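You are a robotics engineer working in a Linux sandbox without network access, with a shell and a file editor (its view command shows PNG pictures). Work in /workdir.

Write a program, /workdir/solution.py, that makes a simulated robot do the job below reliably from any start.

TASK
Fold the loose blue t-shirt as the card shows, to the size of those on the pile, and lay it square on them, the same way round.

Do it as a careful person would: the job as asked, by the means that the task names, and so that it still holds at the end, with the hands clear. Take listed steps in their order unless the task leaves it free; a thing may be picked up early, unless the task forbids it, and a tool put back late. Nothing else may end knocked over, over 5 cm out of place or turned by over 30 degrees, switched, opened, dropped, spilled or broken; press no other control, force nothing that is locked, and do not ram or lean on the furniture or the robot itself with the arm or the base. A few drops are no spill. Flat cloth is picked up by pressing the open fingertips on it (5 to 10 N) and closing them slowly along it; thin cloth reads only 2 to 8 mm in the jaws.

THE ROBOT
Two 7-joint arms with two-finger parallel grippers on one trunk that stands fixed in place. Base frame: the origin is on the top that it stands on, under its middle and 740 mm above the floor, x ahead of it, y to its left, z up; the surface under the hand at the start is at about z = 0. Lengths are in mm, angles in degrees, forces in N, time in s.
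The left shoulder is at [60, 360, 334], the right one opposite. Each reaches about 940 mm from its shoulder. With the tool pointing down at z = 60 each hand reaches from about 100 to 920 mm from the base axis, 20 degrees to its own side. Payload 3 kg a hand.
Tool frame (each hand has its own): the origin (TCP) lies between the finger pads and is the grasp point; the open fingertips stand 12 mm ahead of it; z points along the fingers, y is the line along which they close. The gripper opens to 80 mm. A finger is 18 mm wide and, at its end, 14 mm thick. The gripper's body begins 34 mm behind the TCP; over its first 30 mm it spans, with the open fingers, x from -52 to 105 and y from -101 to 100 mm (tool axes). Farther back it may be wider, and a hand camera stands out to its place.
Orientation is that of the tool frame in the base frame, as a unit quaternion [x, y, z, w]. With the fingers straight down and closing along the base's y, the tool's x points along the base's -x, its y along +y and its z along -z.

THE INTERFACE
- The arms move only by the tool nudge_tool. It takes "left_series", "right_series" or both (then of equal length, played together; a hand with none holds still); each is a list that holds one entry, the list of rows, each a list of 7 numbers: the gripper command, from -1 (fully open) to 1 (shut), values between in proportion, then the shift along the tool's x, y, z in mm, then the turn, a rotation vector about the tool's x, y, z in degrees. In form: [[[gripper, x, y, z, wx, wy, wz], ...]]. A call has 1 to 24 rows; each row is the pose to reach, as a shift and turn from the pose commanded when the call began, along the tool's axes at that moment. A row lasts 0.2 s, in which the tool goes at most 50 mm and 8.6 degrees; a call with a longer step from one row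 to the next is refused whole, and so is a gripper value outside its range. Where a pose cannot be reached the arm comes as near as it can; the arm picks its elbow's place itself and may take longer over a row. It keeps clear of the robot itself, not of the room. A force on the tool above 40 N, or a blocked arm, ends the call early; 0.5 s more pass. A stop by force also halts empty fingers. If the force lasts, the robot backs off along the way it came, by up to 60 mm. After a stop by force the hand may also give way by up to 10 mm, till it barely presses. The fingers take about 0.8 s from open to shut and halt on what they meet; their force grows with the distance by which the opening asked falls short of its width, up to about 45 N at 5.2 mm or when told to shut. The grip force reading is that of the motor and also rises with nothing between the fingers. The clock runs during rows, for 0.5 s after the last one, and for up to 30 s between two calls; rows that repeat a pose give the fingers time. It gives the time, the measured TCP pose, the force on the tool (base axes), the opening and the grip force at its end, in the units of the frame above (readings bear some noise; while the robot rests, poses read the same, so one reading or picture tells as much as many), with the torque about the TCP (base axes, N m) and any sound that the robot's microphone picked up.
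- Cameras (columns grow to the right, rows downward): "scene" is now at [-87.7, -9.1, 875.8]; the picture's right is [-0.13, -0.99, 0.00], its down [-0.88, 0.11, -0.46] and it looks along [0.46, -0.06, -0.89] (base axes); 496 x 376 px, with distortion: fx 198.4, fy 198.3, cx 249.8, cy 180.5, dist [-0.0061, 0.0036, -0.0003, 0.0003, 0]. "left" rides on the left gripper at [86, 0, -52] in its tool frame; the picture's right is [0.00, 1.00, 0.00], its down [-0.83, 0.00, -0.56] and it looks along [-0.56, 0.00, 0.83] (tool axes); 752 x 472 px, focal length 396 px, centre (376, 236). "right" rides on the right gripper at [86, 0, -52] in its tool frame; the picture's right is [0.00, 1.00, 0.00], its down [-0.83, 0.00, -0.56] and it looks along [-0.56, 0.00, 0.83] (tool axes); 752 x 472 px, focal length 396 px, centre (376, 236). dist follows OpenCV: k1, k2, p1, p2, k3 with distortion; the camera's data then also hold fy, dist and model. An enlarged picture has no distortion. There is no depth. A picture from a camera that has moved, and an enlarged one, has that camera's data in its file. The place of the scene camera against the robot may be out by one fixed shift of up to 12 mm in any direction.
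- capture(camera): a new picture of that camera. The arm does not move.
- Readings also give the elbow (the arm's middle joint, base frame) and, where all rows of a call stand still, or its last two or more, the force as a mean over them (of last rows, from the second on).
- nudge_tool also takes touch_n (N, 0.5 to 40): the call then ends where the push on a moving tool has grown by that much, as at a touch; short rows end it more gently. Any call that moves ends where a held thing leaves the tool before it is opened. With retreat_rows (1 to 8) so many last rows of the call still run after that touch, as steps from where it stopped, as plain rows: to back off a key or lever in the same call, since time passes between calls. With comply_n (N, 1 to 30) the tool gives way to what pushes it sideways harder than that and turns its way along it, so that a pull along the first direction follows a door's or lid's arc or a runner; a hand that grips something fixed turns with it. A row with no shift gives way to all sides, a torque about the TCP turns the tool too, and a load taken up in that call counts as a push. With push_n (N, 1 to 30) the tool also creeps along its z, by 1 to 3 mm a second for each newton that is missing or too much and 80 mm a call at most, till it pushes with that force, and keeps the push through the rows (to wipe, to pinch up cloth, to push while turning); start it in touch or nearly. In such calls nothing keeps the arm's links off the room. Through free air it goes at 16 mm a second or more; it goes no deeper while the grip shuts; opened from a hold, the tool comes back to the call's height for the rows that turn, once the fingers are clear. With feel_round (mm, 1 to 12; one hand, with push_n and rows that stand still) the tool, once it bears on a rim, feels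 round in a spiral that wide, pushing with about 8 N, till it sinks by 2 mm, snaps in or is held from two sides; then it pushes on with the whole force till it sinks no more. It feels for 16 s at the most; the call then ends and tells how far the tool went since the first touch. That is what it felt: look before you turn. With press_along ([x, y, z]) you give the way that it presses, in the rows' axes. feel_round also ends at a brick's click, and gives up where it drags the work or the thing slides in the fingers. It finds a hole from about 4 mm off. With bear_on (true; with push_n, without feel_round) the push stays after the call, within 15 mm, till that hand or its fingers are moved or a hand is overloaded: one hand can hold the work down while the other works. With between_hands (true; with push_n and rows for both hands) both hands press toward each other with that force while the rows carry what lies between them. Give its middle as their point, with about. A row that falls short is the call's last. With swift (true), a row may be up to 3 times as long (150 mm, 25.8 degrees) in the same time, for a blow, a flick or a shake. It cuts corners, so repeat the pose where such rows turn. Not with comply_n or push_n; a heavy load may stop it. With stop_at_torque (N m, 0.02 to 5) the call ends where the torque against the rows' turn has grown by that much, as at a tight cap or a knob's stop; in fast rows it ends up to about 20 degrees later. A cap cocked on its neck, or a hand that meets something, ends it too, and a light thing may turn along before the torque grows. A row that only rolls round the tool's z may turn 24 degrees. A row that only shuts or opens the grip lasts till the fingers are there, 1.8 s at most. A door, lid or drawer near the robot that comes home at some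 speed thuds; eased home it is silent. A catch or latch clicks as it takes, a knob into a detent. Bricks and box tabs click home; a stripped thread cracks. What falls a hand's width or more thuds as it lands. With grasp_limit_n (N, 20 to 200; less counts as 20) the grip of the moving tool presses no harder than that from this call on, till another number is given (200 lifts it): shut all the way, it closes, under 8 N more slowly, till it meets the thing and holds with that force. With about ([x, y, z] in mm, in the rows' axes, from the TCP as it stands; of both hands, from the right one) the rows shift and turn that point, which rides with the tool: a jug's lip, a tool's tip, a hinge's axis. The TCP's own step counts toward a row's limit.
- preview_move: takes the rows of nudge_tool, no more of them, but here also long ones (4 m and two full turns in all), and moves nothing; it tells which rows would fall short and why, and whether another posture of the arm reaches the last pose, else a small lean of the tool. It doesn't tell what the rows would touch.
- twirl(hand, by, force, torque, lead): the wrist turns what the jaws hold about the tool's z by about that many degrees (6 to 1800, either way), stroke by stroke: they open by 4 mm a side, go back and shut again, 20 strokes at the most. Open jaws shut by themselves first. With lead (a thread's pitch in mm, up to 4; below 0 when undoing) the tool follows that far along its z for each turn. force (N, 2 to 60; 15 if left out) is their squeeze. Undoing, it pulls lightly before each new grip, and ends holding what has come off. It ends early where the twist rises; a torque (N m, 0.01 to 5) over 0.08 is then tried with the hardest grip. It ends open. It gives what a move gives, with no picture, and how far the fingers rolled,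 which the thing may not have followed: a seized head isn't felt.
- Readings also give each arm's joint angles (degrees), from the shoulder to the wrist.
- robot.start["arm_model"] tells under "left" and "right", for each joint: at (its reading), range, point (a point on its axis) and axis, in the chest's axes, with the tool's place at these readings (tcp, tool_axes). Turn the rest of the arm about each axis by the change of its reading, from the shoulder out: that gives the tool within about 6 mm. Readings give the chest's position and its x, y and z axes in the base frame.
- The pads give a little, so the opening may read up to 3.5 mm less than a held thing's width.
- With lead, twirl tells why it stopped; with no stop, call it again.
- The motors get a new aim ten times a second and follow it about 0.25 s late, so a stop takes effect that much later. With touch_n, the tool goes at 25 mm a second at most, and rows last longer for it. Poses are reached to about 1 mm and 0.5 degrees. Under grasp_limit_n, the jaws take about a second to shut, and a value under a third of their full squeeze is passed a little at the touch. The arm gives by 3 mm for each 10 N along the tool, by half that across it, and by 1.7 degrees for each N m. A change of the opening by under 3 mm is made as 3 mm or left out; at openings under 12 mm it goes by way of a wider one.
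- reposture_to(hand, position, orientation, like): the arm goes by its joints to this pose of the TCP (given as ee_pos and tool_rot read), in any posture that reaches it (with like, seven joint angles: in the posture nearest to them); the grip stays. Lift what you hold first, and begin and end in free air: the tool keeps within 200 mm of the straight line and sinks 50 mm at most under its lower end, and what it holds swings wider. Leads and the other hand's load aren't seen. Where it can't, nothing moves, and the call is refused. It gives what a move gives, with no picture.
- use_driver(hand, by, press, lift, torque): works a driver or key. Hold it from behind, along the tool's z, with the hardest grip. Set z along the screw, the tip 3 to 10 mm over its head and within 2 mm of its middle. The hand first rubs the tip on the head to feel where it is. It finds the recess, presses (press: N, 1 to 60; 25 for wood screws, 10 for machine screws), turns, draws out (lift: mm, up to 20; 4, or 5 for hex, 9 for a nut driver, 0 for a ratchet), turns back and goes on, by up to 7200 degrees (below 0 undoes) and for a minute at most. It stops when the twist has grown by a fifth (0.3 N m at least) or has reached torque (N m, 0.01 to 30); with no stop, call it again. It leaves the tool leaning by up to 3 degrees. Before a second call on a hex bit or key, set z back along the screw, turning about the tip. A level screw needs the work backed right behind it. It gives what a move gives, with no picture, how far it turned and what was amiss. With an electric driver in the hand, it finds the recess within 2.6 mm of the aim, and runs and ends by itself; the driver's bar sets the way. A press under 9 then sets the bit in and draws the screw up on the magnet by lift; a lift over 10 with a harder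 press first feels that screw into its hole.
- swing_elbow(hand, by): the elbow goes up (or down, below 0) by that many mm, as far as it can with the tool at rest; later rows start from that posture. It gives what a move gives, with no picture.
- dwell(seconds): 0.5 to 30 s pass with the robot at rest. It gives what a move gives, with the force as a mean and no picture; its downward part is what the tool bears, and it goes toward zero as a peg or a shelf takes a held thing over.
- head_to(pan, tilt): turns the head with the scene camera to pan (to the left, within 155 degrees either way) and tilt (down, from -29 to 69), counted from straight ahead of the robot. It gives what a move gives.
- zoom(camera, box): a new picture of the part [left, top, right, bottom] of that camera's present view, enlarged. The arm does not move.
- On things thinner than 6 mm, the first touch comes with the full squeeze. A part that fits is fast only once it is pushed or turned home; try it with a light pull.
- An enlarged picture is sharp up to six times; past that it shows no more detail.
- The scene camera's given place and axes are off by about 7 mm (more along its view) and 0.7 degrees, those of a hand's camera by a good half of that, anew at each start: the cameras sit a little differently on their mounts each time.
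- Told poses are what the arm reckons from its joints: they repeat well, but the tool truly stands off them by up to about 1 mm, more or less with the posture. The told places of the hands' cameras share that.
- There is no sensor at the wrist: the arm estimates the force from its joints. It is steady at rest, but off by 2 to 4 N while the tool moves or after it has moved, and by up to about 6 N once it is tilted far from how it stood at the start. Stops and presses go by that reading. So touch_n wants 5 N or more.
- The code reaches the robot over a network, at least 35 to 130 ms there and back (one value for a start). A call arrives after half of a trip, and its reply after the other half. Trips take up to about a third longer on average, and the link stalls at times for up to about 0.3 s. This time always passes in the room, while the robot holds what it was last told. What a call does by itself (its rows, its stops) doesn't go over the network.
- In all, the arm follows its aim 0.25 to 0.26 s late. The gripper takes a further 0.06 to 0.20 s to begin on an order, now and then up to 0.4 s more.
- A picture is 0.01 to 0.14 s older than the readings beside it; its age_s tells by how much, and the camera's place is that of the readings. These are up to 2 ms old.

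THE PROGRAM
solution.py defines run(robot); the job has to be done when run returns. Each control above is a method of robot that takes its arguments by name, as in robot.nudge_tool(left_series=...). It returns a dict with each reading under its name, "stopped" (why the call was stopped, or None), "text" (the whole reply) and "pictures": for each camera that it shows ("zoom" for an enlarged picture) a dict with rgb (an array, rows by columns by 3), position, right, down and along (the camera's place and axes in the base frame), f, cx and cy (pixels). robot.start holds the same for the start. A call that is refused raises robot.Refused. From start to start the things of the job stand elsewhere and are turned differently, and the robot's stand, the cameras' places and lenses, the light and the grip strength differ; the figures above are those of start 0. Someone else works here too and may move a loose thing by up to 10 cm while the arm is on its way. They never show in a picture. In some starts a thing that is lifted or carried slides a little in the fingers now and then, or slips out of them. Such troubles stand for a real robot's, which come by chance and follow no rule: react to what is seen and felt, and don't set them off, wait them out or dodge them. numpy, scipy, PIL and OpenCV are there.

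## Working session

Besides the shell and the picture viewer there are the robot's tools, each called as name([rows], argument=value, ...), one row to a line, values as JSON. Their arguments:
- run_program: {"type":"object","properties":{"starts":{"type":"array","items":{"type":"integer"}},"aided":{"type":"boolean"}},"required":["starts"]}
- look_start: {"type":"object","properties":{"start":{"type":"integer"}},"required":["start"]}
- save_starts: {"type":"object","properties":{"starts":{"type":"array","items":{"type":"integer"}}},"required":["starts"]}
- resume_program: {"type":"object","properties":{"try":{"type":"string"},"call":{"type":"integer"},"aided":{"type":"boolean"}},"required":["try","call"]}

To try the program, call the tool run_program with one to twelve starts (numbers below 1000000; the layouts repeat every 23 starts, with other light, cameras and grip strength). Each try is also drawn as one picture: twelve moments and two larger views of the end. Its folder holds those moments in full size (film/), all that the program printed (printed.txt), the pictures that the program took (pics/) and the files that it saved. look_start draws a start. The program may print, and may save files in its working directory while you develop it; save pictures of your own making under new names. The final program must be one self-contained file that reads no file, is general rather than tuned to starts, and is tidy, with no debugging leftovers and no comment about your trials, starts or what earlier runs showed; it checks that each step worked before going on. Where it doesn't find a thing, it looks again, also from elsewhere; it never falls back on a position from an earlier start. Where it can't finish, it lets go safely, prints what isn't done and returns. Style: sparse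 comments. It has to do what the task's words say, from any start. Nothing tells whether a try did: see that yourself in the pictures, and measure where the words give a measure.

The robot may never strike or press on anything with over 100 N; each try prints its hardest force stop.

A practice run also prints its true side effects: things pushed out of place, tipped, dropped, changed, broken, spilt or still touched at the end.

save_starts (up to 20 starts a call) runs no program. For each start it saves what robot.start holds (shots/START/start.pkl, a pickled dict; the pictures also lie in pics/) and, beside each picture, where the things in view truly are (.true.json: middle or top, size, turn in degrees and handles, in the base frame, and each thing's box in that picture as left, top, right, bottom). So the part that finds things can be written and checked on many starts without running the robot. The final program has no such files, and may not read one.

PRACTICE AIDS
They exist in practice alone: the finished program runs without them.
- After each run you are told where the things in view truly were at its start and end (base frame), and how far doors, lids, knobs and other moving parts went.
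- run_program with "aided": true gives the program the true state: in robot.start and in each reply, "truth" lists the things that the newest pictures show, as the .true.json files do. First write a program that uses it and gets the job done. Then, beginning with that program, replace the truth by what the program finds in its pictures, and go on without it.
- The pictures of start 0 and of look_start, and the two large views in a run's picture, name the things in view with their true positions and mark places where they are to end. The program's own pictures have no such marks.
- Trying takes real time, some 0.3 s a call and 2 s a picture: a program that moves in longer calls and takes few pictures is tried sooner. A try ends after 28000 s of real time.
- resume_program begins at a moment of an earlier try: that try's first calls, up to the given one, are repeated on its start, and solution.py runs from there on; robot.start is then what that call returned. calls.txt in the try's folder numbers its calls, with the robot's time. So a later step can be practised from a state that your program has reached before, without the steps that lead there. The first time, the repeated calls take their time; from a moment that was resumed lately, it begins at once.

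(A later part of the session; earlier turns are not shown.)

```bash
cd /workdir && cat dev/stack.py dev/top.py dev/tow.py dev/e35.py
```

```text
# The fingers' height over the pile, by the way that is left to go.
TOW_LEFT, TOW_HEIGHT = (0, 24, 75, 150, 225, 420, 560), (28, 50, 85, 95, 85, 60, 0)
# The shirt stretches behind the fingers; the aim allows for it.
LANDING = (-3, 4)
CARD_VIEWS = ([270, -400, 500], [270, -520, 520], [300, -250, 520])


def off_foot(p):
    """The nearest place to p over which the right hand moves freely past its own arm."""
    return FOOT["right"] + unit(p - FOOT["right"]) * max(dist(p, FOOT["right"]), 300)


class Stacking(Folding):
    """Brings the folded shirt onto the pile."""

    def stack(self):
        start, size = box_frame(self.shape.points, 0)
        self.survey_card()
        self.survey_pile()
        self.station({"right": ([330, -330, 400], (-45, 0))})
        self.tow(start, size)
        self.square_up()

    def survey_card(self):
        for place in CARD_VIEWS:
            if dist(self.pos("right"), place) > 5:
                self.station({"right": (place, (0, -5))})
            card = find_card(self.picture("right"), self.wall)
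            if card:
                self.room = Room(self.wall, card)
                log("room", self.wall, card.origin, card.heading)  # DEV
                return
        raise Trouble("the card is not to be seen")

    def look_down(self, p):
        """A picture of a place, from as nearly above it as the right arm gets."""
        x = max(p[0] + 53, 170)
        self.station({"right": ([x, p[1], 480], (0, -27 - np.degrees((x - 53 - p[0]) / 500)))})
        return self.picture("right")

    def survey_pile(self):
        for place in ((140, -600), (140, -780), (400, -650)):
            mask = pile_mask(top_view(self.look_down(place), 50))
            if mask.sum() * CELL ** 2 > 20000:
                pics = [self.look_down(points(mask).mean(0) + [0, d]) for d in (50, -50)]
                self.pile = self.room.pile = Pile(pics)
                pickle.dump(dict(pics=pics, truth=self.reply.get("truth")), open("pile.pkl", "wb")); log("pile", self.pile.origin, self.pile.heading, self.pile.height, self.pile_truth())  # DEV
                return
        raise Trouble("the pile is not to be seen")

    def pile_truth(self):  # DEV
        return [(t["centre"], t["yaw"] + 90) for t in self.reply.get("truth") or [] if t["name"].startswith("folded") and t["centre"][2] > 45]  # DEV

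    def tow(self, start, size):
        """Tows the shirt by the outer corner of its fold, which keeps its layers together."""
        out = np.array([-1, -1]) @ start.axes
        corner = self.shape.tip(start.table(-size / 2), out, 60)
        if corner is None:
            raise Trouble("the fold has no corner")
        spot = Spot(corner, out, out, inset=20, opening=44, thick=6)
        self.take({"right": spot}, {"right": near_yaw(heading(out) + 90, (10, 20))})
        start, yaw = Frame(start.origin + spot.shift, start.heading), self.turn("right")[0]
        hand, pull = tow_plan(start, self.pos("right")[:2], Frame(self.pile.table(LANDING), self.pile.heading), self.room)
        gone = np.linspace(0, len(hand) - 1, len(hand)) * dist(*hand[:2])
        log("TOW", start.origin, start.heading, size, start.own(hand[0]), hand[-1], gone[-1])  # DEV
        pickle.dump(dict(hand=hand, pull=pull, start=(start.origin, start.heading), size=size, pile=(self.pile.origin, self.pile.heading, self.pile.height), card=(self.room.card.origin, self.room.card.heading)), open(fresh("plan"), "wb"))  # DEV
        heights = np.minimum(self.pile.height + np.interp(gone[-1] - gone, TOW_LEFT, TOW_HEIGHT), 40 + 0.8 * gone)
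        self.carry([{"right": at(p, z)} for p, z in zip(hand, heights)], [{"right": yaw + a} for a in pull - pull[0]], step=45)
        self.leave(10 * along(pull[-1]))

    def leave(self, comb=(0, 0)):
        self.let_go(["right"], comb)
        self.move({"right": (at(off_foot(self.pos("right")[:2]), 400), (self.turn("right")[0], 0), OPEN)})

    def load(self):
        """The points of the loose shirt on the pile and beside it."""
        pics = [self.look_down(self.pile.origin + d) for d in ([0, 60], [60, 0], [0, 0])]
        pickle.dump(dict(pics=pics[::-1], truth=self.reply.get("truth"), pile=(self.pile.origin, self.pile.heading, self.pile.height)), open(fresh("tow"), "wb"))  # DEV
        t = shirt_truth(self.reply)  # DEV
        if t: log("   END", self.pile.own(t["corners"]).round().astype(int), "top", t["top_z"], "neck", self.pile.own(t["neck"]).round(), self.pile_truth())  # DEV
        self.pics = pics[::-1]  # DEV
        return self.pile.load(pics[::-1])

    def load_corner(self, dots, out):
        """The spot of a load that lies farthest one way, the hand's turn there and its margin."""
        spot = Spot(dots[dots @ out > (dots @ out).max() - 3].mean(0), out, out, inset=14, opening=40)
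        spot.thick = self.pile.height + 2 if self.pile.shape.inside(spot.middle())[0] > -30 else 3
        return spot, *self.room.turn("right", [spot.above(12), spot.above()], either_way("right", spot.p, out, (15, 30)))

    def nip(self, spot, turn):
        """Pinches a spot by the pile; False if the hand does not get there or stays empty."""
        over = off_foot(spot.p)
        try:
            self.go({"right": [(at(over, 400), (turn[0], 0), jaws(spot.opening)), (at((over + spot.p) / 2, 240), turn), (spot.above(60),)]})
            self.pinch({"right": spot}, {"right": turn})
        except Trouble:
            return False
        return self.holds("right")

    def square_up(self):
        """Measures how the shirt lies on the pile, and pulls a corner that is short of its place."""
        for left in (2, 1, 0):
            dots = self.load()
            frame, size = box_frame(dots, self.pile.heading)
            off, own = misplaced(frame, self.pile), self.pile.own(dots)
            edges = np.abs(np.r_[-own.min(0), own.max(0)] - np.tile(SIZE, 2) / 2).max()
            log(self.now["t"], "LANDED", self.pile.own(frame.origin), frame.heading - self.pile.heading, size, off, own.min(0), own.max(0), edges, filled(dots, size))  # DEV
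            if np.abs(size - SIZE).max() > TOLERANCE or filled(dots, size) < 0.86:
                raise Trouble("the shirt does not lie neatly on the pile")
            if max(off + 4, edges) <= TOLERANCE - 2 or not left or not self.tug(dots, frame):
                break
        if max(off, edges) > TOLERANCE:
            raise Trouble("the shirt does not lie square on the pile")

    def tug(self, dots, frame):
        """Pulls at the corner that helps most; False if none does."""
        found = [(misplaced(frame, self.pile) - 3, None, None, None)]
        for corner in CORNERS:
            spot, turn, margin = self.load_corner(dots, unit(np.sign(corner) @ frame.axes))
            if margin > 0:
                found += [(misplaced(end, self.pile) + 0.05 * dist(way, 0), spot, turn, way) for way, end in tugs(frame, spot.middle())]
        gain, spot, turn, way = min(found, key=lambda f: f[0])
        if spot is None:
            return False
        log("TUG", self.pile.own(spot.p), way @ self.pile.axes.T, gain)  # DEV
        if self.nip(spot, turn):
            self.move({"right": [(self.pos("right") + at((way - 6 * spot.out) * t, z),) for t, z in ((0.2, 8), (0.8, 12), (1, 6))]}, step=10)
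        self.leave(4 * spot.out)
        return True

    def fetch(self):
        """Lifts the shirt off the pile, or from beside it, and lays it on the open table again."""
        for toward in (-135, -45, -90, 0, 180, 45):
            dots = self.load()
            if len(dots) * CELL ** 2 < 8000:
                return
            spot, turn, margin = self.load_corner(dots, along(self.pile.heading + toward))
            log("FETCH", spot.p, np.array(turn), margin)  # DEV
            if margin > 0 and self.nip(spot, turn):
                over = off_foot(dots.mean(0))
                way = [at(spot.middle(), 150), at(over, 420), at(over, 560), [230, -540, 600], [290, -360, 600], [300, -60, 600], [450, 40, 200], [520, 60, 40]]
                self.carry([{"right": p} for p in way], [{"right": turn[0] * t} for t in (1, 0.8, 0.6, 0.3, 0, 0, 0, 0)])
                return self.let_go(["right"])
            if margin > 0:
                self.leave()
        raise Trouble("the shirt does not come off the pile")


ROUNDS = 4


class Job(Stacking):
    def survey(self):
        self.go({h: (at(self.pos(h), 430),) for h in HANDS})
        for y in (70, -40, 200):
            self.go({"left": ([350, y, 620], (0, -27)), "right": (CARD_VIEWS[0], (0, -5))}, rest=2)
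            self.wall = find_wall(self.picture("left"))
            if self.wall:
                return self.survey_card()
        raise Trouble("the table's far edge is not to be seen")

    def attempt(self):
        if self.room is None:
            self.survey()
        if self.pile:
            self.fetch()
        self.spread()
        log("FLAT")  # DEV
        self.fold()
        self.stack()

    def work(self):
        for _ in range(ROUNDS):
            try:
                self.attempt()
                print("Done: the shirt lies folded and square on the pile.")
                return
            except (Trouble, self.robot.Refused) as trouble:
                amiss = trouble
                log(self.now["t"], "ROUND FAILED", str(trouble)[:200])  # DEV
                self.set_down()
            if self.now["t"] > PATIENCE:
                break
        self.withdraw(HANDS)
        print(f"Not done: {amiss}.")


# A shirt towed by a corner of its fold follows like a trailer, whose length goes by the way that is left.
HITCH_LEFT, HITCH, SKEW = (70, 170), (163, 64), 6.4
KNOTS, STEPS, GYRATION = 7, 28, 84.0
RIM = np.array([(a, b) for a in (-1, -0.5, 0, 0.5, 1) for b in (-1, -0.5, 0, 0.5, 1) if max(abs(a), abs(b)) == 1]) * (100, 116)
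CORNERS = RIM[np.abs(RIM).min(1) >= 100]


def misplaced(frame, goal):
    return float(np.abs(goal.own(frame.table(CORNERS)) - CORNERS).max())


def trail(frame, grip, slips, length):
    """The ways of the fingers and of the shirt's rim, the headings of the pull, and where the shirt ends."""
    share, step = (np.arange(STEPS) + 0.5) / STEPS, length / STEPS
    slips = np.interp(share, np.linspace(0, 1, len(slips)), slips)
    turn = np.r_[0, np.cumsum(np.degrees(np.sin(slips) * step / np.interp(length * (1 - share), HITCH_LEFT, HITCH)))]
    pull = heading(unit(grip - frame.origin) + unit(CORNERS[0] @ frame.axes)) - SKEW + turn
    hand = grip + np.vstack([(0, 0), np.cumsum(step * along((pull[1:] + pull[:-1]) / 2 + np.degrees(slips)).T, 0)])
    frames = [Frame(p, frame.heading + a) for p, a in zip(hand, turn)]
    held = frame.own(grip)
    return hand, np.array([f.table(RIM - held) for f in frames]), pull, Frame(frames[-1].table(-held), frames[-1].heading)


def tow_plan(start, grip, goal, room):
    """A smooth tow that keeps off the card and the arm's foot as well as it can."""
    def cost(x):
        hand, rim, _, end = trail(start, grip, x[1:], 100 * x[0])
        brush = np.r_[np.linalg.norm(rim - FOOT["right"], axis=2).min(1) - 85, room.card_gap(rim, 0).min(1)]
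        knock = np.r_[np.linalg.norm(hand - FOOT["right"], axis=1) - 185, room.card_gap(hand, 0) - 95]
        return np.r_[0.07 * np.minimum(brush, 0), 0.2 * np.minimum(knock, 0), 2.5 * x[1:], 4 * np.diff(x[1:]), 0.5 * x[0],
                     0.25 * (end.table(CORNERS) - goal.table(CORNERS)).ravel(), hand[-1] - goal.table(start.own(grip))]

    guess = np.r_[max(dist(start.origin, goal.origin), 10) / 100, np.zeros(KNOTS)]
    x = least_squares(cost, guess, bounds=(np.r_[0, [-0.8] * KNOTS], np.r_[15, [0.8] * KNOTS]), max_nfev=40, ftol=1e-4).x
    return trail(start, grip, x[1:], 100 * x[0])[::2]


def tugs(frame, grip):
    """Short pulls at a corner of a shirt that lies flat: the way of the fingers, and where the shirt then lies."""
    arm = grip - frame.origin
    for angle, length in itertools.product(range(-50, 51, 5), range(2, 50, 2)):
        slide = length * along(heading(arm) + angle)
        turn = perp(arm) @ slide / GYRATION ** 2
        way = slide + turn * perp(arm)
        # At the open end, a pull across only draws the layers apart.
        if arm @ frame.down < 0 or unit(way) @ frame.down > 0.85:
            yield way, Frame(frame.origin + slide, frame.heading + np.degrees(turn))


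def peaks(j):
    dots = j.load(); B, size = box_frame(dots, j.pile.heading); xy = grid(B, 130)
    Z = ndi.gaussian_filter(relief(j.pics, xy, j.pile.height + np.arange(-10, 70, 1.0)), 3); m = (abs(B.own(xy)) < size / 2 - 12).all(-1)
    log("RELIEF", np.percentile(Z[m], [10, 50, 90, 100]), size); out = []
    for _ in range(3):
        k = np.unravel_index(np.where(m, Z, 0).argmax(), Z.shape); out.append((xy[k], Z[k])); m &= np.linalg.norm(xy - xy[k], axis=-1) > 40
    return out
def run(robot):
    try:
        j = Job(robot); j.work(); log("PATTING")
        for rnd in range(2):
            for p, z in peaks(j)[:1 + 2 * rnd]:
                H = j.pile.height
                turn, margin = j.room.turn("right", [at(p, H + 14), at(p, H + 75)], {y: 0 for y in range(-90, 61, 30)})
                log("PAT", j.pile.own(p), z, np.array(turn), margin)
                if margin < 0: continue
                if j.pos("right")[2] > 300: j.go({"right": [(at(off_foot(p), 400), (turn[0], 0), jaws(14)), (at((off_foot(p) + p) / 2, 240), turn)]})
                j.go({"right": (at(p, H + 75), turn)}); j.go({"right": (at(p, H + 45),)})
                j.move({"right": [(at(p, H + z),) for z in (35, 28, 22, 18, 14)]}, touch_n=14); log("   pressed to", j.now["right_ee_pos"][2] - 12 - H, j.now["right_wrist_force"])
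                j.go({"right": (at(p, H + 80),)})
            j.move({"right": (at(off_foot(j.pos("right")[:2]), 400), (j.turn("right")[0], 0), OPEN)})
        peaks(j)
    except Exception: log("CRASH", traceback.format_exc()[-900:])
```

```bash
cd /workdir && cat dev/fit.py dev/see.py dev/job.py
```

```text
# Half the outline of the flat shirt: (across, down from the collar tips), from the neck to the hem.
HALF = np.array([(0, 21), (32, 16), (58, 0), (85, 17), (162, 48), (239, 88), (266, 112),
                 (207, 203), (175, 198), (173, 472), (0, 472)], float)


def resample(line, step):
    s = np.r_[0, np.cumsum(np.linalg.norm(np.diff(line, axis=0), axis=1))]
    t = np.arange(step / 2, s[-1], step)
    return np.stack([np.interp(t, s, line[:, k]) for k in (0, 1)], 1)


def outline(half):
    """Points round a symmetric outline and their outward normals."""
    p = resample(half, 6.0)
    d = np.gradient(p, axis=0)
    n = np.stack([d[:, 1], -d[:, 0]], 1) / np.linalg.norm(d, axis=1, keepdims=True)
    return np.vstack([p, p * [-1, 1]]), np.vstack([n, n * [-1, 1]])


class Frame:
    """Where a garment lies: the middle of its collar end and the heading from there to the hem."""

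    def __init__(self, origin, down):
        self.origin, self.heading = np.array(origin, float), float(down)
        self.down = along(down)
        self.side = perp(self.down)
        self.axes = np.array([self.side, self.down])

    def table(self, p):
        return self.origin + np.asarray(p, float) @ self.axes

    def own(self, p):
        return (np.asarray(p, float)[..., :2] - self.origin) @ self.axes.T


class Shape:
    """A silhouette in the top view."""

    def __init__(self, mask):
        self.mask = mask
        self.points = points(mask)
        self.area = mask.sum() * CELL ** 2
        self.depth = ndi.gaussian_filter(ndi.distance_transform_edt(mask) - ndi.distance_transform_edt(~mask), 1) * CELL

    def inside(self, p):
        """How far within the edge points lie; below zero outside."""
        return ndi.map_coordinates(self.depth, np.moveaxis(map_px(np.atleast_2d(p))[..., ::-1], -1, 0), order=1, mode="nearest")

    def agreement(self, frame, model, slack=7.0):
        p, n = frame.table(model[0]), model[1] @ frame.axes
        facing = (self.inside(p - 4 * n) - self.inside(p + 4 * n)) / 8
        return np.exp(-(self.inside(p) / slack) ** 2 / 2) * np.clip((facing - 0.5) / 0.35, 0, 1)

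    def refine(self, frame, model, slacks=(14, 9, 6)):
        x = np.r_[frame.origin, frame.heading]
        for slack in slacks:
            w = np.sqrt(self.agreement(Frame(x[:2], x[2]), model, slack))
            x = least_squares(lambda v: np.r_[w * self.inside(Frame(v[:2], v[2]).table(model[0])), 0.05 * (v - x)],
                              x, x_scale=[1, 1, 0.3], max_nfev=8).x
        return Frame(x[:2], x[2])

    def fits(self, model, headings=range(0, 360, 5), count=6):
        """The best places for a model outline, of which only a part may show."""
        shrink, reach = 3, 64
        field = cv2.resize(self.mask.astype(np.float32), None, fx=1 / shrink, fy=1 / shrink, interpolation=cv2.INTER_AREA)
        middle = model[0].mean(0)
        found = []
        for down in headings:
            axes = Frame((0, 0), down).axes
            kernel = np.zeros((2 * reach + 1,) * 2, np.float32)
            for gap in (-12, -6, 6, 12):
                q = np.round(reach - (model[0] - middle + gap * model[1]) @ axes / (CELL * shrink)).astype(int)
                np.add.at(kernel, (q[:, 0], q[:, 1]), -np.sign(gap))
            score = cv2.filter2D(field, -1, kernel, borderType=cv2.BORDER_CONSTANT)
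            r, c = np.unravel_index(score.argmax(), score.shape)
            found.append((score.max(), Frame(map_xy(r * shrink + 1, c * shrink + 1) - middle @ axes, down)))
        peaks = [f for i, f in enumerate(found) if f[0] >= max(found[i - 1][0], found[(i + 1) % len(found)][0])]
        frames = [self.refine(f, model) for _, f in sorted(peaks, key=lambda f: -f[0])[:count]]
        return sorted(frames, key=lambda f: -self.agreement(f, model).sum())

    def shift(self, cloth, table, p, reach=60, size=75):
        """How far the silhouette has to be moved to agree with a closer look round p."""
        c, r = np.round(map_px(p)).astype(int)
        pad = reach + size
        seen = np.pad(cloth.astype(np.float32) - table, pad)[r + reach:r + pad + size + 1, c + reach:c + pad + size + 1]
        known = np.pad(np.tanh(self.depth / 4).astype(np.float32), pad, constant_values=-1)[r:r + 2 * pad + 1, c:c + 2 * pad + 1]
        moves = (np.moveaxis(np.indices((2 * reach + 1,) * 2), 0, -1) - reach) * CELL
        score = cv2.matchTemplate(known, seen, cv2.TM_CCORR) - 4 * np.linalg.norm(moves, axis=-1)
        return moves[np.unravel_index(score.argmax(), score.shape)]

    def edge(self, p, out, within=35.0):
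        """Where a line through p leaves the silhouette, or None."""
        line = p + np.arange(-within, within)[:, None] * unit(out)
        d = self.inside(line)
        leaves = np.nonzero((d[:-1] > 0) & (d[1:] <= 0))[0]
        return line[leaves[np.argmin(np.abs(leaves - within))]] + unit(out) / 2 if len(leaves) else None

    def tip(self, p, out, within=45.0):
        """The farthest point in a direction, near p, or None."""
        near = self.points[np.linalg.norm(self.points - p, axis=1) < within]
        if not len(near):
            return None
        k = near @ unit(out)
        return near[k > k.max() - 2.5].mean(0) + unit(out) * 2

    def corners(self):
        """The outer corners: each one's place, the way out of it and how sharp it is."""
        found = []
        for p in cv2.approxPolyDP(cv2.convexHull(self.points.astype(np.float32)), 10, True)[:, 0].astype(float):
            near = self.points[np.linalg.norm(self.points - p, axis=1) < 45]
            found.append((p, unit(p - near.mean(0)), 1 - len(near) * CELL ** 2 / (np.pi * 45 ** 2 / 2)))
        return found


SHIRT = outline(HALF)
AREA = 2 * cv2.contourArea(HALF.astype(np.float32))
TOP = tuple(a[(SHIRT[0][:, 1] < 70)] for a in SHIRT)
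BODY = tuple(a[(SHIRT[0][:, 1] > 260)] for a in SHIRT)
AHEAD = range(-30, 31, 5)


SIZE, TOLERANCE = np.array([214.0, 244.0]), 18.0
FOLDED = outline(np.array([(0, -116), (50, -114), (95, -106), (103, -40), (105, 70), (104, 111), (0, 112)], float))


def blue(rgb):
    sure = ndi.binary_opening(warmth(rgb, 100) < -0.21)
    return ndi.binary_opening((warmth(rgb) < -0.25) & ndi.binary_dilation(sure, iterations=2))


# Where the open fingers show to a hand camera that sits as told: columns from the middle, and top row.
PADS = np.array([(152.0, 359.0)] * 2)


def find_pads(pic):
    light = cv2.GaussianBlur(np.asarray(pic["rgb"]).max(2).astype(np.float32), (0, 0), 1.2)[320:440]
    found = []
    for half in (light[:, 110:280], light[:, 641:471:-1]):
        pad, behind = np.percentile(half, [8, 70])
        dark = largest(ndi.binary_opening(half < 0.65 * pad + 0.35 * behind, np.ones((9, 9))))
        inner = np.nonzero(dark.any(0))[0].max(initial=0)
        if inner < 45:
            return PADS
        found.append((265.5 - inner, 320 + np.median(dark[:, inner - 40:inner - 18].argmax(0))))
    return np.array(found)


def remounted(pic, pads, depth=100.0):
    """The picture with its camera put where the view of the fingers shows it to be."""
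    seen = depth * PADS[:, 0].sum() / pads[:, 0].sum()
    right = (pads[0, 0] - pads[1, 0]) / 2 * seen / pic["f"]
    down = ((PADS[0, 1] - pic["cy"]) * depth - (pads[:, 1].mean() - pic["cy"]) * seen) / pic["f"]
    axes = np.array([pic["right"], pic["down"], pic["along"]])
    return dict(pic, position=pic["position"] + np.array([right, down, depth - seen]) @ axes)


def wood(top):
    """The bare table in a top view."""
    warm = warmth(top)
    return warm > 0.55 * np.median(warm[warm > 0.1]) if (warm > 0.1).any() else warm > 0.1


def find_wall(pic):
    bare = ndi.binary_opening(wood(top_view(pic, 0)), iterations=3)[:, (MAP[0, :, 1] > -150) & (MAP[0, :, 1] < 330)]
    rows = np.nonzero(bare.mean(1) > 0.3)[0]
    return float(MAP[rows[0], 0, 0]) if len(rows) else None


def find_card(pic, wall):
    """The card's near left corner, facing along its depth; None if there is none."""
    top = top_view(pic, 0)
    light, bare = top.astype(float).mean(2), wood(top)
    paper = ~bare & ~blue(top) & (light > 0.5 * np.median(light[bare])) & (MAP[..., 0] > 200) & (MAP[..., 0] < wall - 20)
    paper = largest(ndi.binary_opening(ndi.binary_fill_holes(ndi.binary_closing(paper, iterations=2)), iterations=4))
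    if paper.sum() * CELL ** 2 < 8000:
        return None
    hull = cv2.approxPolyDP(cv2.convexHull(points(paper).astype(np.float32)), 7, True)[:, 0]
    a, b = max(zip(hull, np.roll(hull, -1, 0)), key=lambda e: 2 * (e[0][1] - e[1][1]) - dist(*e))
    front = Frame(a, heading(perp(b - a)))
    own = front.own(points(paper))
    return Frame(front.table([own[own[:, 1] < 25, 0].max(), 0]), front.heading)


def relief(pics, xy, heights):
    """The height at each place of a grid, from pictures taken side by side."""
    def grain(pic):
        light = np.log(np.asarray(pic["rgb"], np.float32).sum(2) + 20)
        return cv2.GaussianBlur(light, (0, 0), 0.8) - cv2.GaussianBlur(light, (0, 0), 5)

    grains, score = [grain(p) for p in pics], []
    for z in heights:
        grid = np.dstack([xy, np.full(xy.shape[:2], z)])
        seen = np.array([cv2.remap(g, project(p, grid).astype(np.float32), None, cv2.INTER_LINEAR) for p, g in zip(pics, grains)])
        common, total = (cv2.GaussianBlur(v, (0, 0), 2.5) for v in (seen.mean(0) ** 2, (seen ** 2).mean(0)))
        score.append(common / (total + 1e-6))
    return ndi.median_filter(heights[np.argmax(score, 0)], 5)


def grid(frame, half):
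    g = np.arange(-half, half + 1, CELL)
    return frame.table(np.stack(np.meshgrid(g, g), -1))


def pile_mask(top):
    return largest(ndi.binary_fill_holes(ndi.binary_closing(blue(top) & (MAP[..., 1] < -390), iterations=6)))


def box_frame(dots, toward):
    """The middle of a squarish set of points, facing the way of its sides nearest to a heading, and its size."""
    if len(dots) < 100:
        raise Trouble("no shirt is to be seen there")
    middle, _, angle = cv2.minAreaRect(dots.astype(np.float32))
    frame = Frame(middle, toward + wrap(angle - toward, 90))
    return frame, np.ptp(frame.own(dots), axis=0)


def filled(dots, size):
    """The share of its box that the hull of a set of points fills."""
    return cv2.contourArea(cv2.convexHull(dots.astype(np.float32))) / size.prod()


class Pile(Frame):
    """The top shirt of the pile, facing toward its collar, as pictures from above show it."""

    def __init__(self, pics):
        middle = points(pile_mask(top_view(pics[0], 40))).mean(0)
        self.height = float(np.median(relief(pics, grid(Frame(middle, 0), 70), np.arange(0, 130, 1.0)))) + 6
        top = top_view(pics[0], self.height - 14)
        self.shape = Shape(pile_mask(top))
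        motif = points(ndi.binary_erosion(self.shape.mask, iterations=6) & wood(top))
        toward = heading(self.shape.points.mean(0) - motif.mean(0)) if len(motif) > 100 else 0
        frame = self.shape.refine(box_frame(self.shape.points, toward)[0], FOLDED)
        super().__init__(frame.origin, frame.heading)

    def load(self, pics):
        """The points of the cloth that lies on the pile or juts over it."""
        xy = grid(self, 260)
        heights = relief(pics, xy, self.height + np.arange(-30, 50, 2.0))
        uv = project(pics[0], np.dstack([xy, np.clip(heights, self.height, self.height + 15)]))
        cloth = blue(cv2.remap(np.asarray(pics[0]["rgb"]), uv.astype(np.float32), None, cv2.INTER_LINEAR))
        return xy[largest(ndi.binary_opening(cloth & ((heights > self.height) | (self.shape.inside(xy) < -4)), iterations=2))]


class Spot:
    """A place on the cloth's edge and the way out of the cloth there; a corner also has the way to its tip."""

    def __init__(self, p, out, tip=None, inset=12.0, opening=36.0, thick=2.4):
        self.seen = self.p = np.array(p, float)
        self.out, self.inset, self.opening, self.thick = unit(out), inset, opening, thick
        self.tip = None if tip is None else unit(tip)
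        self.aside = np.zeros(2) if tip is None else 22 * (self.tip - self.out * (self.tip @ self.out))
        self.hover, self.shift, self.limit = np.zeros(2), np.zeros(2), np.inf

    def middle(self):
        """Where the fingers go; beyond the limit in x they keep farther from the tip."""
        p = self.p - self.inset * self.out - self.aside
        return p - unit(self.aside) * max(p[0] - self.limit, 0)

    def above(self, z=100):
        return at(self.middle() + self.hover, self.thick + z)


def near_yaw(yaw, play=(10, 20, 30)):
    """Yaws round a wanted one, each with its cost."""
    return {yaw + d: 1.2 * abs(d) for d in (0, *play, *np.negative(play))}


def either_way(h, p, out, play=(15, 30, 45)):
    """The yaws with which a hand at p closes about along out."""
    mid = heading(p - FOOT[h]) - 30 * SIDE[h]
    return {mid + wrap(yaw - mid): cost for s in (90, -90) for yaw, cost in near_yaw(heading(out) + s, play).items()}


def pair(x, y, z, span, down=0.0):
    half = perp(along(down)) * span / 2
    return {"left": at((x, y) + half, z), "right": at((x, y) - half, z)}


class Hands(Arms):
    """Looking at the shirt, pinching it and carrying it."""

    def __init__(self, robot):
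        super().__init__(robot)
        self.wall = self.room = self.pile = self.top = self.shape = None
        self.pads = {h: [PADS] + [find_pads(p) for c, p in robot.start["pictures"].items() if c == h] for h in HANDS}

    def withdraw(self, hands):
        """Brings empty hands up, away from the wall and to their own side, without turning them."""
        near, far = sorted(HANDS, key=lambda h: self.pos(h)[0])
        gap = self.pos(far) - self.pos(near)
        if len(hands) == 2 and gap[0] > 200 and SIDE[far] * gap[1] < 200 and self.pos(far)[2] < 300:
            x, y, z = self.pos(near)
            self.move({near: [([x, y, max(z, 70)], None, OPEN), ([max(x, 325), SIDE[near] * 150, max(z, 90)],)]})
        ways, wall = {}, self.wall or np.inf
        for h in hands:
            x, y, z = self.pos(h)
            if z < 370 or x > wall - 200:
                aside = [np.clip(x, 300, wall - 260), SIDE[h] * max(SIDE[h] * y, 130), max(z, 380)]
                ways[h] = [([min(x, wall - 75), y, max(z, 110)],), (aside, None, OPEN)]
        if ways:
            self.move(ways)

    def station(self, places):
        """Brings empty hands to (place, turn), in a natural posture."""
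        self.withdraw(places)
        plain = {h: (*place, OPEN) for h, place in places.items() if abs(self.now[h + "_joint angles"][4]) < 125}
        if plain:
            self.move(plain, rest=1)
        for h, (goal, turn) in places.items():
            like = self.posture(h, goal, turn)
            astray = abs(self.now[h + "_joint angles"][2] - like[2]) > 12 or dist(self.aim[h][:5], np.r_[goal, turn]) > 5
            if astray and not self.reposture(h, goal, turn, like):
                clear = [350, 250 * SIDE[h], 400]
                self.reposture(h, clear, (0, 0), self.posture(h, clear, (0, 0)))
                self.move({h: (goal, turn, OPEN)}, rest=1)

    def picture(self, h):
        reply = self.robot.capture(camera=h)
        self.reply = reply  # DEV
        pic = reply["pictures"][h]
        if self.width(h) > 78:
            self.pads[h].append(find_pads(pic))
        pic = remounted(pic, np.median(self.pads[h], 0))
        self.pic = pic  # DEV
        return pic

    def see(self, pic, z=3.0):
        """Finds the loose shirt in a picture; False if it is not there or runs out of it."""
        self.top = top_view(pic, z)
        mask = ndi.binary_fill_holes(largest(blue(self.top) & self.room.free))
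        self.shape = Shape(mask)
        shown = top_view(pic, z, np.ones(np.shape(pic["rgb"])[:2], np.uint8)) > 0
        return self.shape.area > 12000 and shown[ndi.binary_dilation(mask, iterations=3)].all()

    def look(self, near=False):
        far = self.wall - 290
        for x, y in [(far, 70), (340, 70), (340, -90), (far, 240)][near:]:
            self.station({"left": ([x, y, 620], (0, -27)), "right": ([360, -420, 430], (0, 0))})
            whole = self.see(self.picture("left"))
            keep(self, self.tag)  # DEV
            if whole:
                return
        if self.shape.area < 12000:
            raise Trouble("the shirt is not to be seen")

    def approach(self, h, spot, yaws, leans):
        turn, margin = self.room.turn(h, [spot.above(12), spot.above()], yaws, leans)
        log("  take", h, spot.middle(), np.array(turn), margin)  # DEV
        if margin < -8:
            raise Trouble("the cloth is out of reach")
        return turn

    def take(self, spots, yaws, leans=LEANS, via=None):
        """Pinches the cloth's edge at one spot for each hand, after a close look at it."""
        turns = {h: self.approach(h, s, yaws[h], leans) for h, s in spots.items()}
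        ways = {h: [(s.above(240) if via is None else via, turns[h], jaws(s.opening)), (s.above(),)] for h, s in spots.items()}
        if len(spots) == 2 and (spots["left"].p - spots["right"].p)[1] < 100:
            first = max(HANDS, key=lambda h: spots[h].p[0])
            if first == "right":
                self.go({"left": ([330, 260, 420], (0, 0))})
            self.go({first: ways.pop(first)})
        self.go(ways, rest=1)
        self.upright(spots)
        self.grasp(spots, leans)

    def grasp(self, spots, leans):
        """Looks closely from above the spots and pinches them, a little deeper after a miss."""
        for attempt in range(3):
            if attempt:
                self.go({h: [(None, None, jaws(s.opening)), (self.pos(h) + [0, 0, 30],), (s.above(),)] for h, s in spots.items()}, rest=1)
            for h, s in spots.items():
                self.aim_at(h, s)
                s.inset += 8 * (attempt > 0)
            self.pinch(spots, {h: self.approach(h, s, {self.turn(h)[0]: 0}, leans) for h, s in spots.items()})
            spots = {h: s for h, s in spots.items() if not self.holds(h)}
            if not spots:
                return
        raise Trouble("the cloth is not in the fingers")

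    def pinch(self, spots, turns):
        low = {h: 12 * np.cos(np.radians(t[1])) + 9 * abs(np.sin(np.radians(t[1]))) + spots[h].thick - 1.6 for h, t in turns.items()}
        self.go({h: (at(s.middle(), low[h] + 22), turns[h]) for h, s in spots.items()})
        down = {h: [(at(s.middle(), low[h] + z),) for z in (10, 5, 0)] for h, s in spots.items()}
        if not self.move(down, touch_n=16):
            for h in spots:
                if self.now[h + "_wrist_force"][2] < 10:
                    self.move({h: down[h][-1]}, step=5, touch_n=12)
        self.go({h: (None, None, SHUT) for h in spots}, rest=1)
        log("  pinch", self.now["t"], {h: (self.now[h + "_ee_pos"], self.width(h), self.now[h + "_wrist_force"][2]) for h in spots})  # DEV

    def aim_at(self, h, s):
        """Moves a spot to where the hand's own camera shows it."""
        top = top_view(self.picture(h), s.thick)
        close = Shape(blue(top))
        s.shift = self.shape.shift(close.mask, (warmth(top) > 0.1) & ~hull(largest(close.mask)), s.seen)
        p = close.edge(s.seen + s.shift, s.out) if s.tip is None else close.tip(s.seen + s.shift, s.tip, 30)
        log("  fine", h, s.shift, None if p is None else p - s.seen)  # DEV
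        if p is None or dist(p, s.seen) > 45:
            raise Trouble("the cloth is not where it was")
        s.p = p

    def lift(self, hands, z):
        ways = {h: [(self.pos(h) + [0, 0, 8],), (at(self.pos(h), z),)] for h in hands}
        if not self.move(ways):
            self.go(ways, step=15)
        self.holding(hands)

    def holding(self, hands):
        if not all(map(self.holds, hands)):
            raise Trouble("the cloth is not in the fingers")

    def carry(self, path, yaws, leans=LEANS, **options):
        """Moves the hands through places {hand: place}, each with the yaw given for it and the lean that it needs or has."""
        ways = {h: [] for h in path[0]}
        for places, yaw in zip(path, yaws if isinstance(yaws, list) else [yaws] * len(path)):
            for h in ways:
                turn, margin = self.room.turn(h, [places[h]], {yaw[h]: 0}, leans or [self.turn(h)[1]])
                if margin < 5: log("  tight", h, places[h], np.array(turn), margin)  # DEV
                ways[h].append((places[h], turn))
        self.go(ways, **options)
        self.holding(ways)

    def let_go(self, hands=HANDS, comb=(0, 0)):
        self.go({h: [(None, None, jaws(26)), (self.pos(h) + at(comb, 2),), (self.pos(h) + at(comb, 45),)] for h in hands})

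    def set_down(self):
        """After a mishap: lays down what a hand still holds and opens both."""
        held = [h for h in HANDS if self.holds(h)]
        high = [h for h in held if self.pos(h)[2] > 120]
        if held == ["right"] and self.pos("right")[1] < -330:
            self.move({"right": (at(self.pos("right"), min(self.pos("right")[2], 110)),)}, touch_n=15)
        elif len(held) == 1 and high:
            h, other = HANDS[::SIDE[held[0]]]
            self.station({other: ([360, -420 * SIDE[h], 430], (0, 0))})
            self.move({h: [([380, -20 * SIDE[h], self.pos(h)[2]], (0, 0)), ([400, 60 + 160 * SIDE[h], 40],)]})
        elif high:
            x = np.mean([self.pos(h)[0] for h in held])
            self.move({h: (at(self.pos(h) + [np.clip(x, 330, 520) - x, 0, 0], 60),) for h in held})
        self.move({h: [(None, None, jaws(40)), (self.pos(h) + [0, 0, 50 * (self.pos(h)[2] < 200)],)] for h in HANDS})
```

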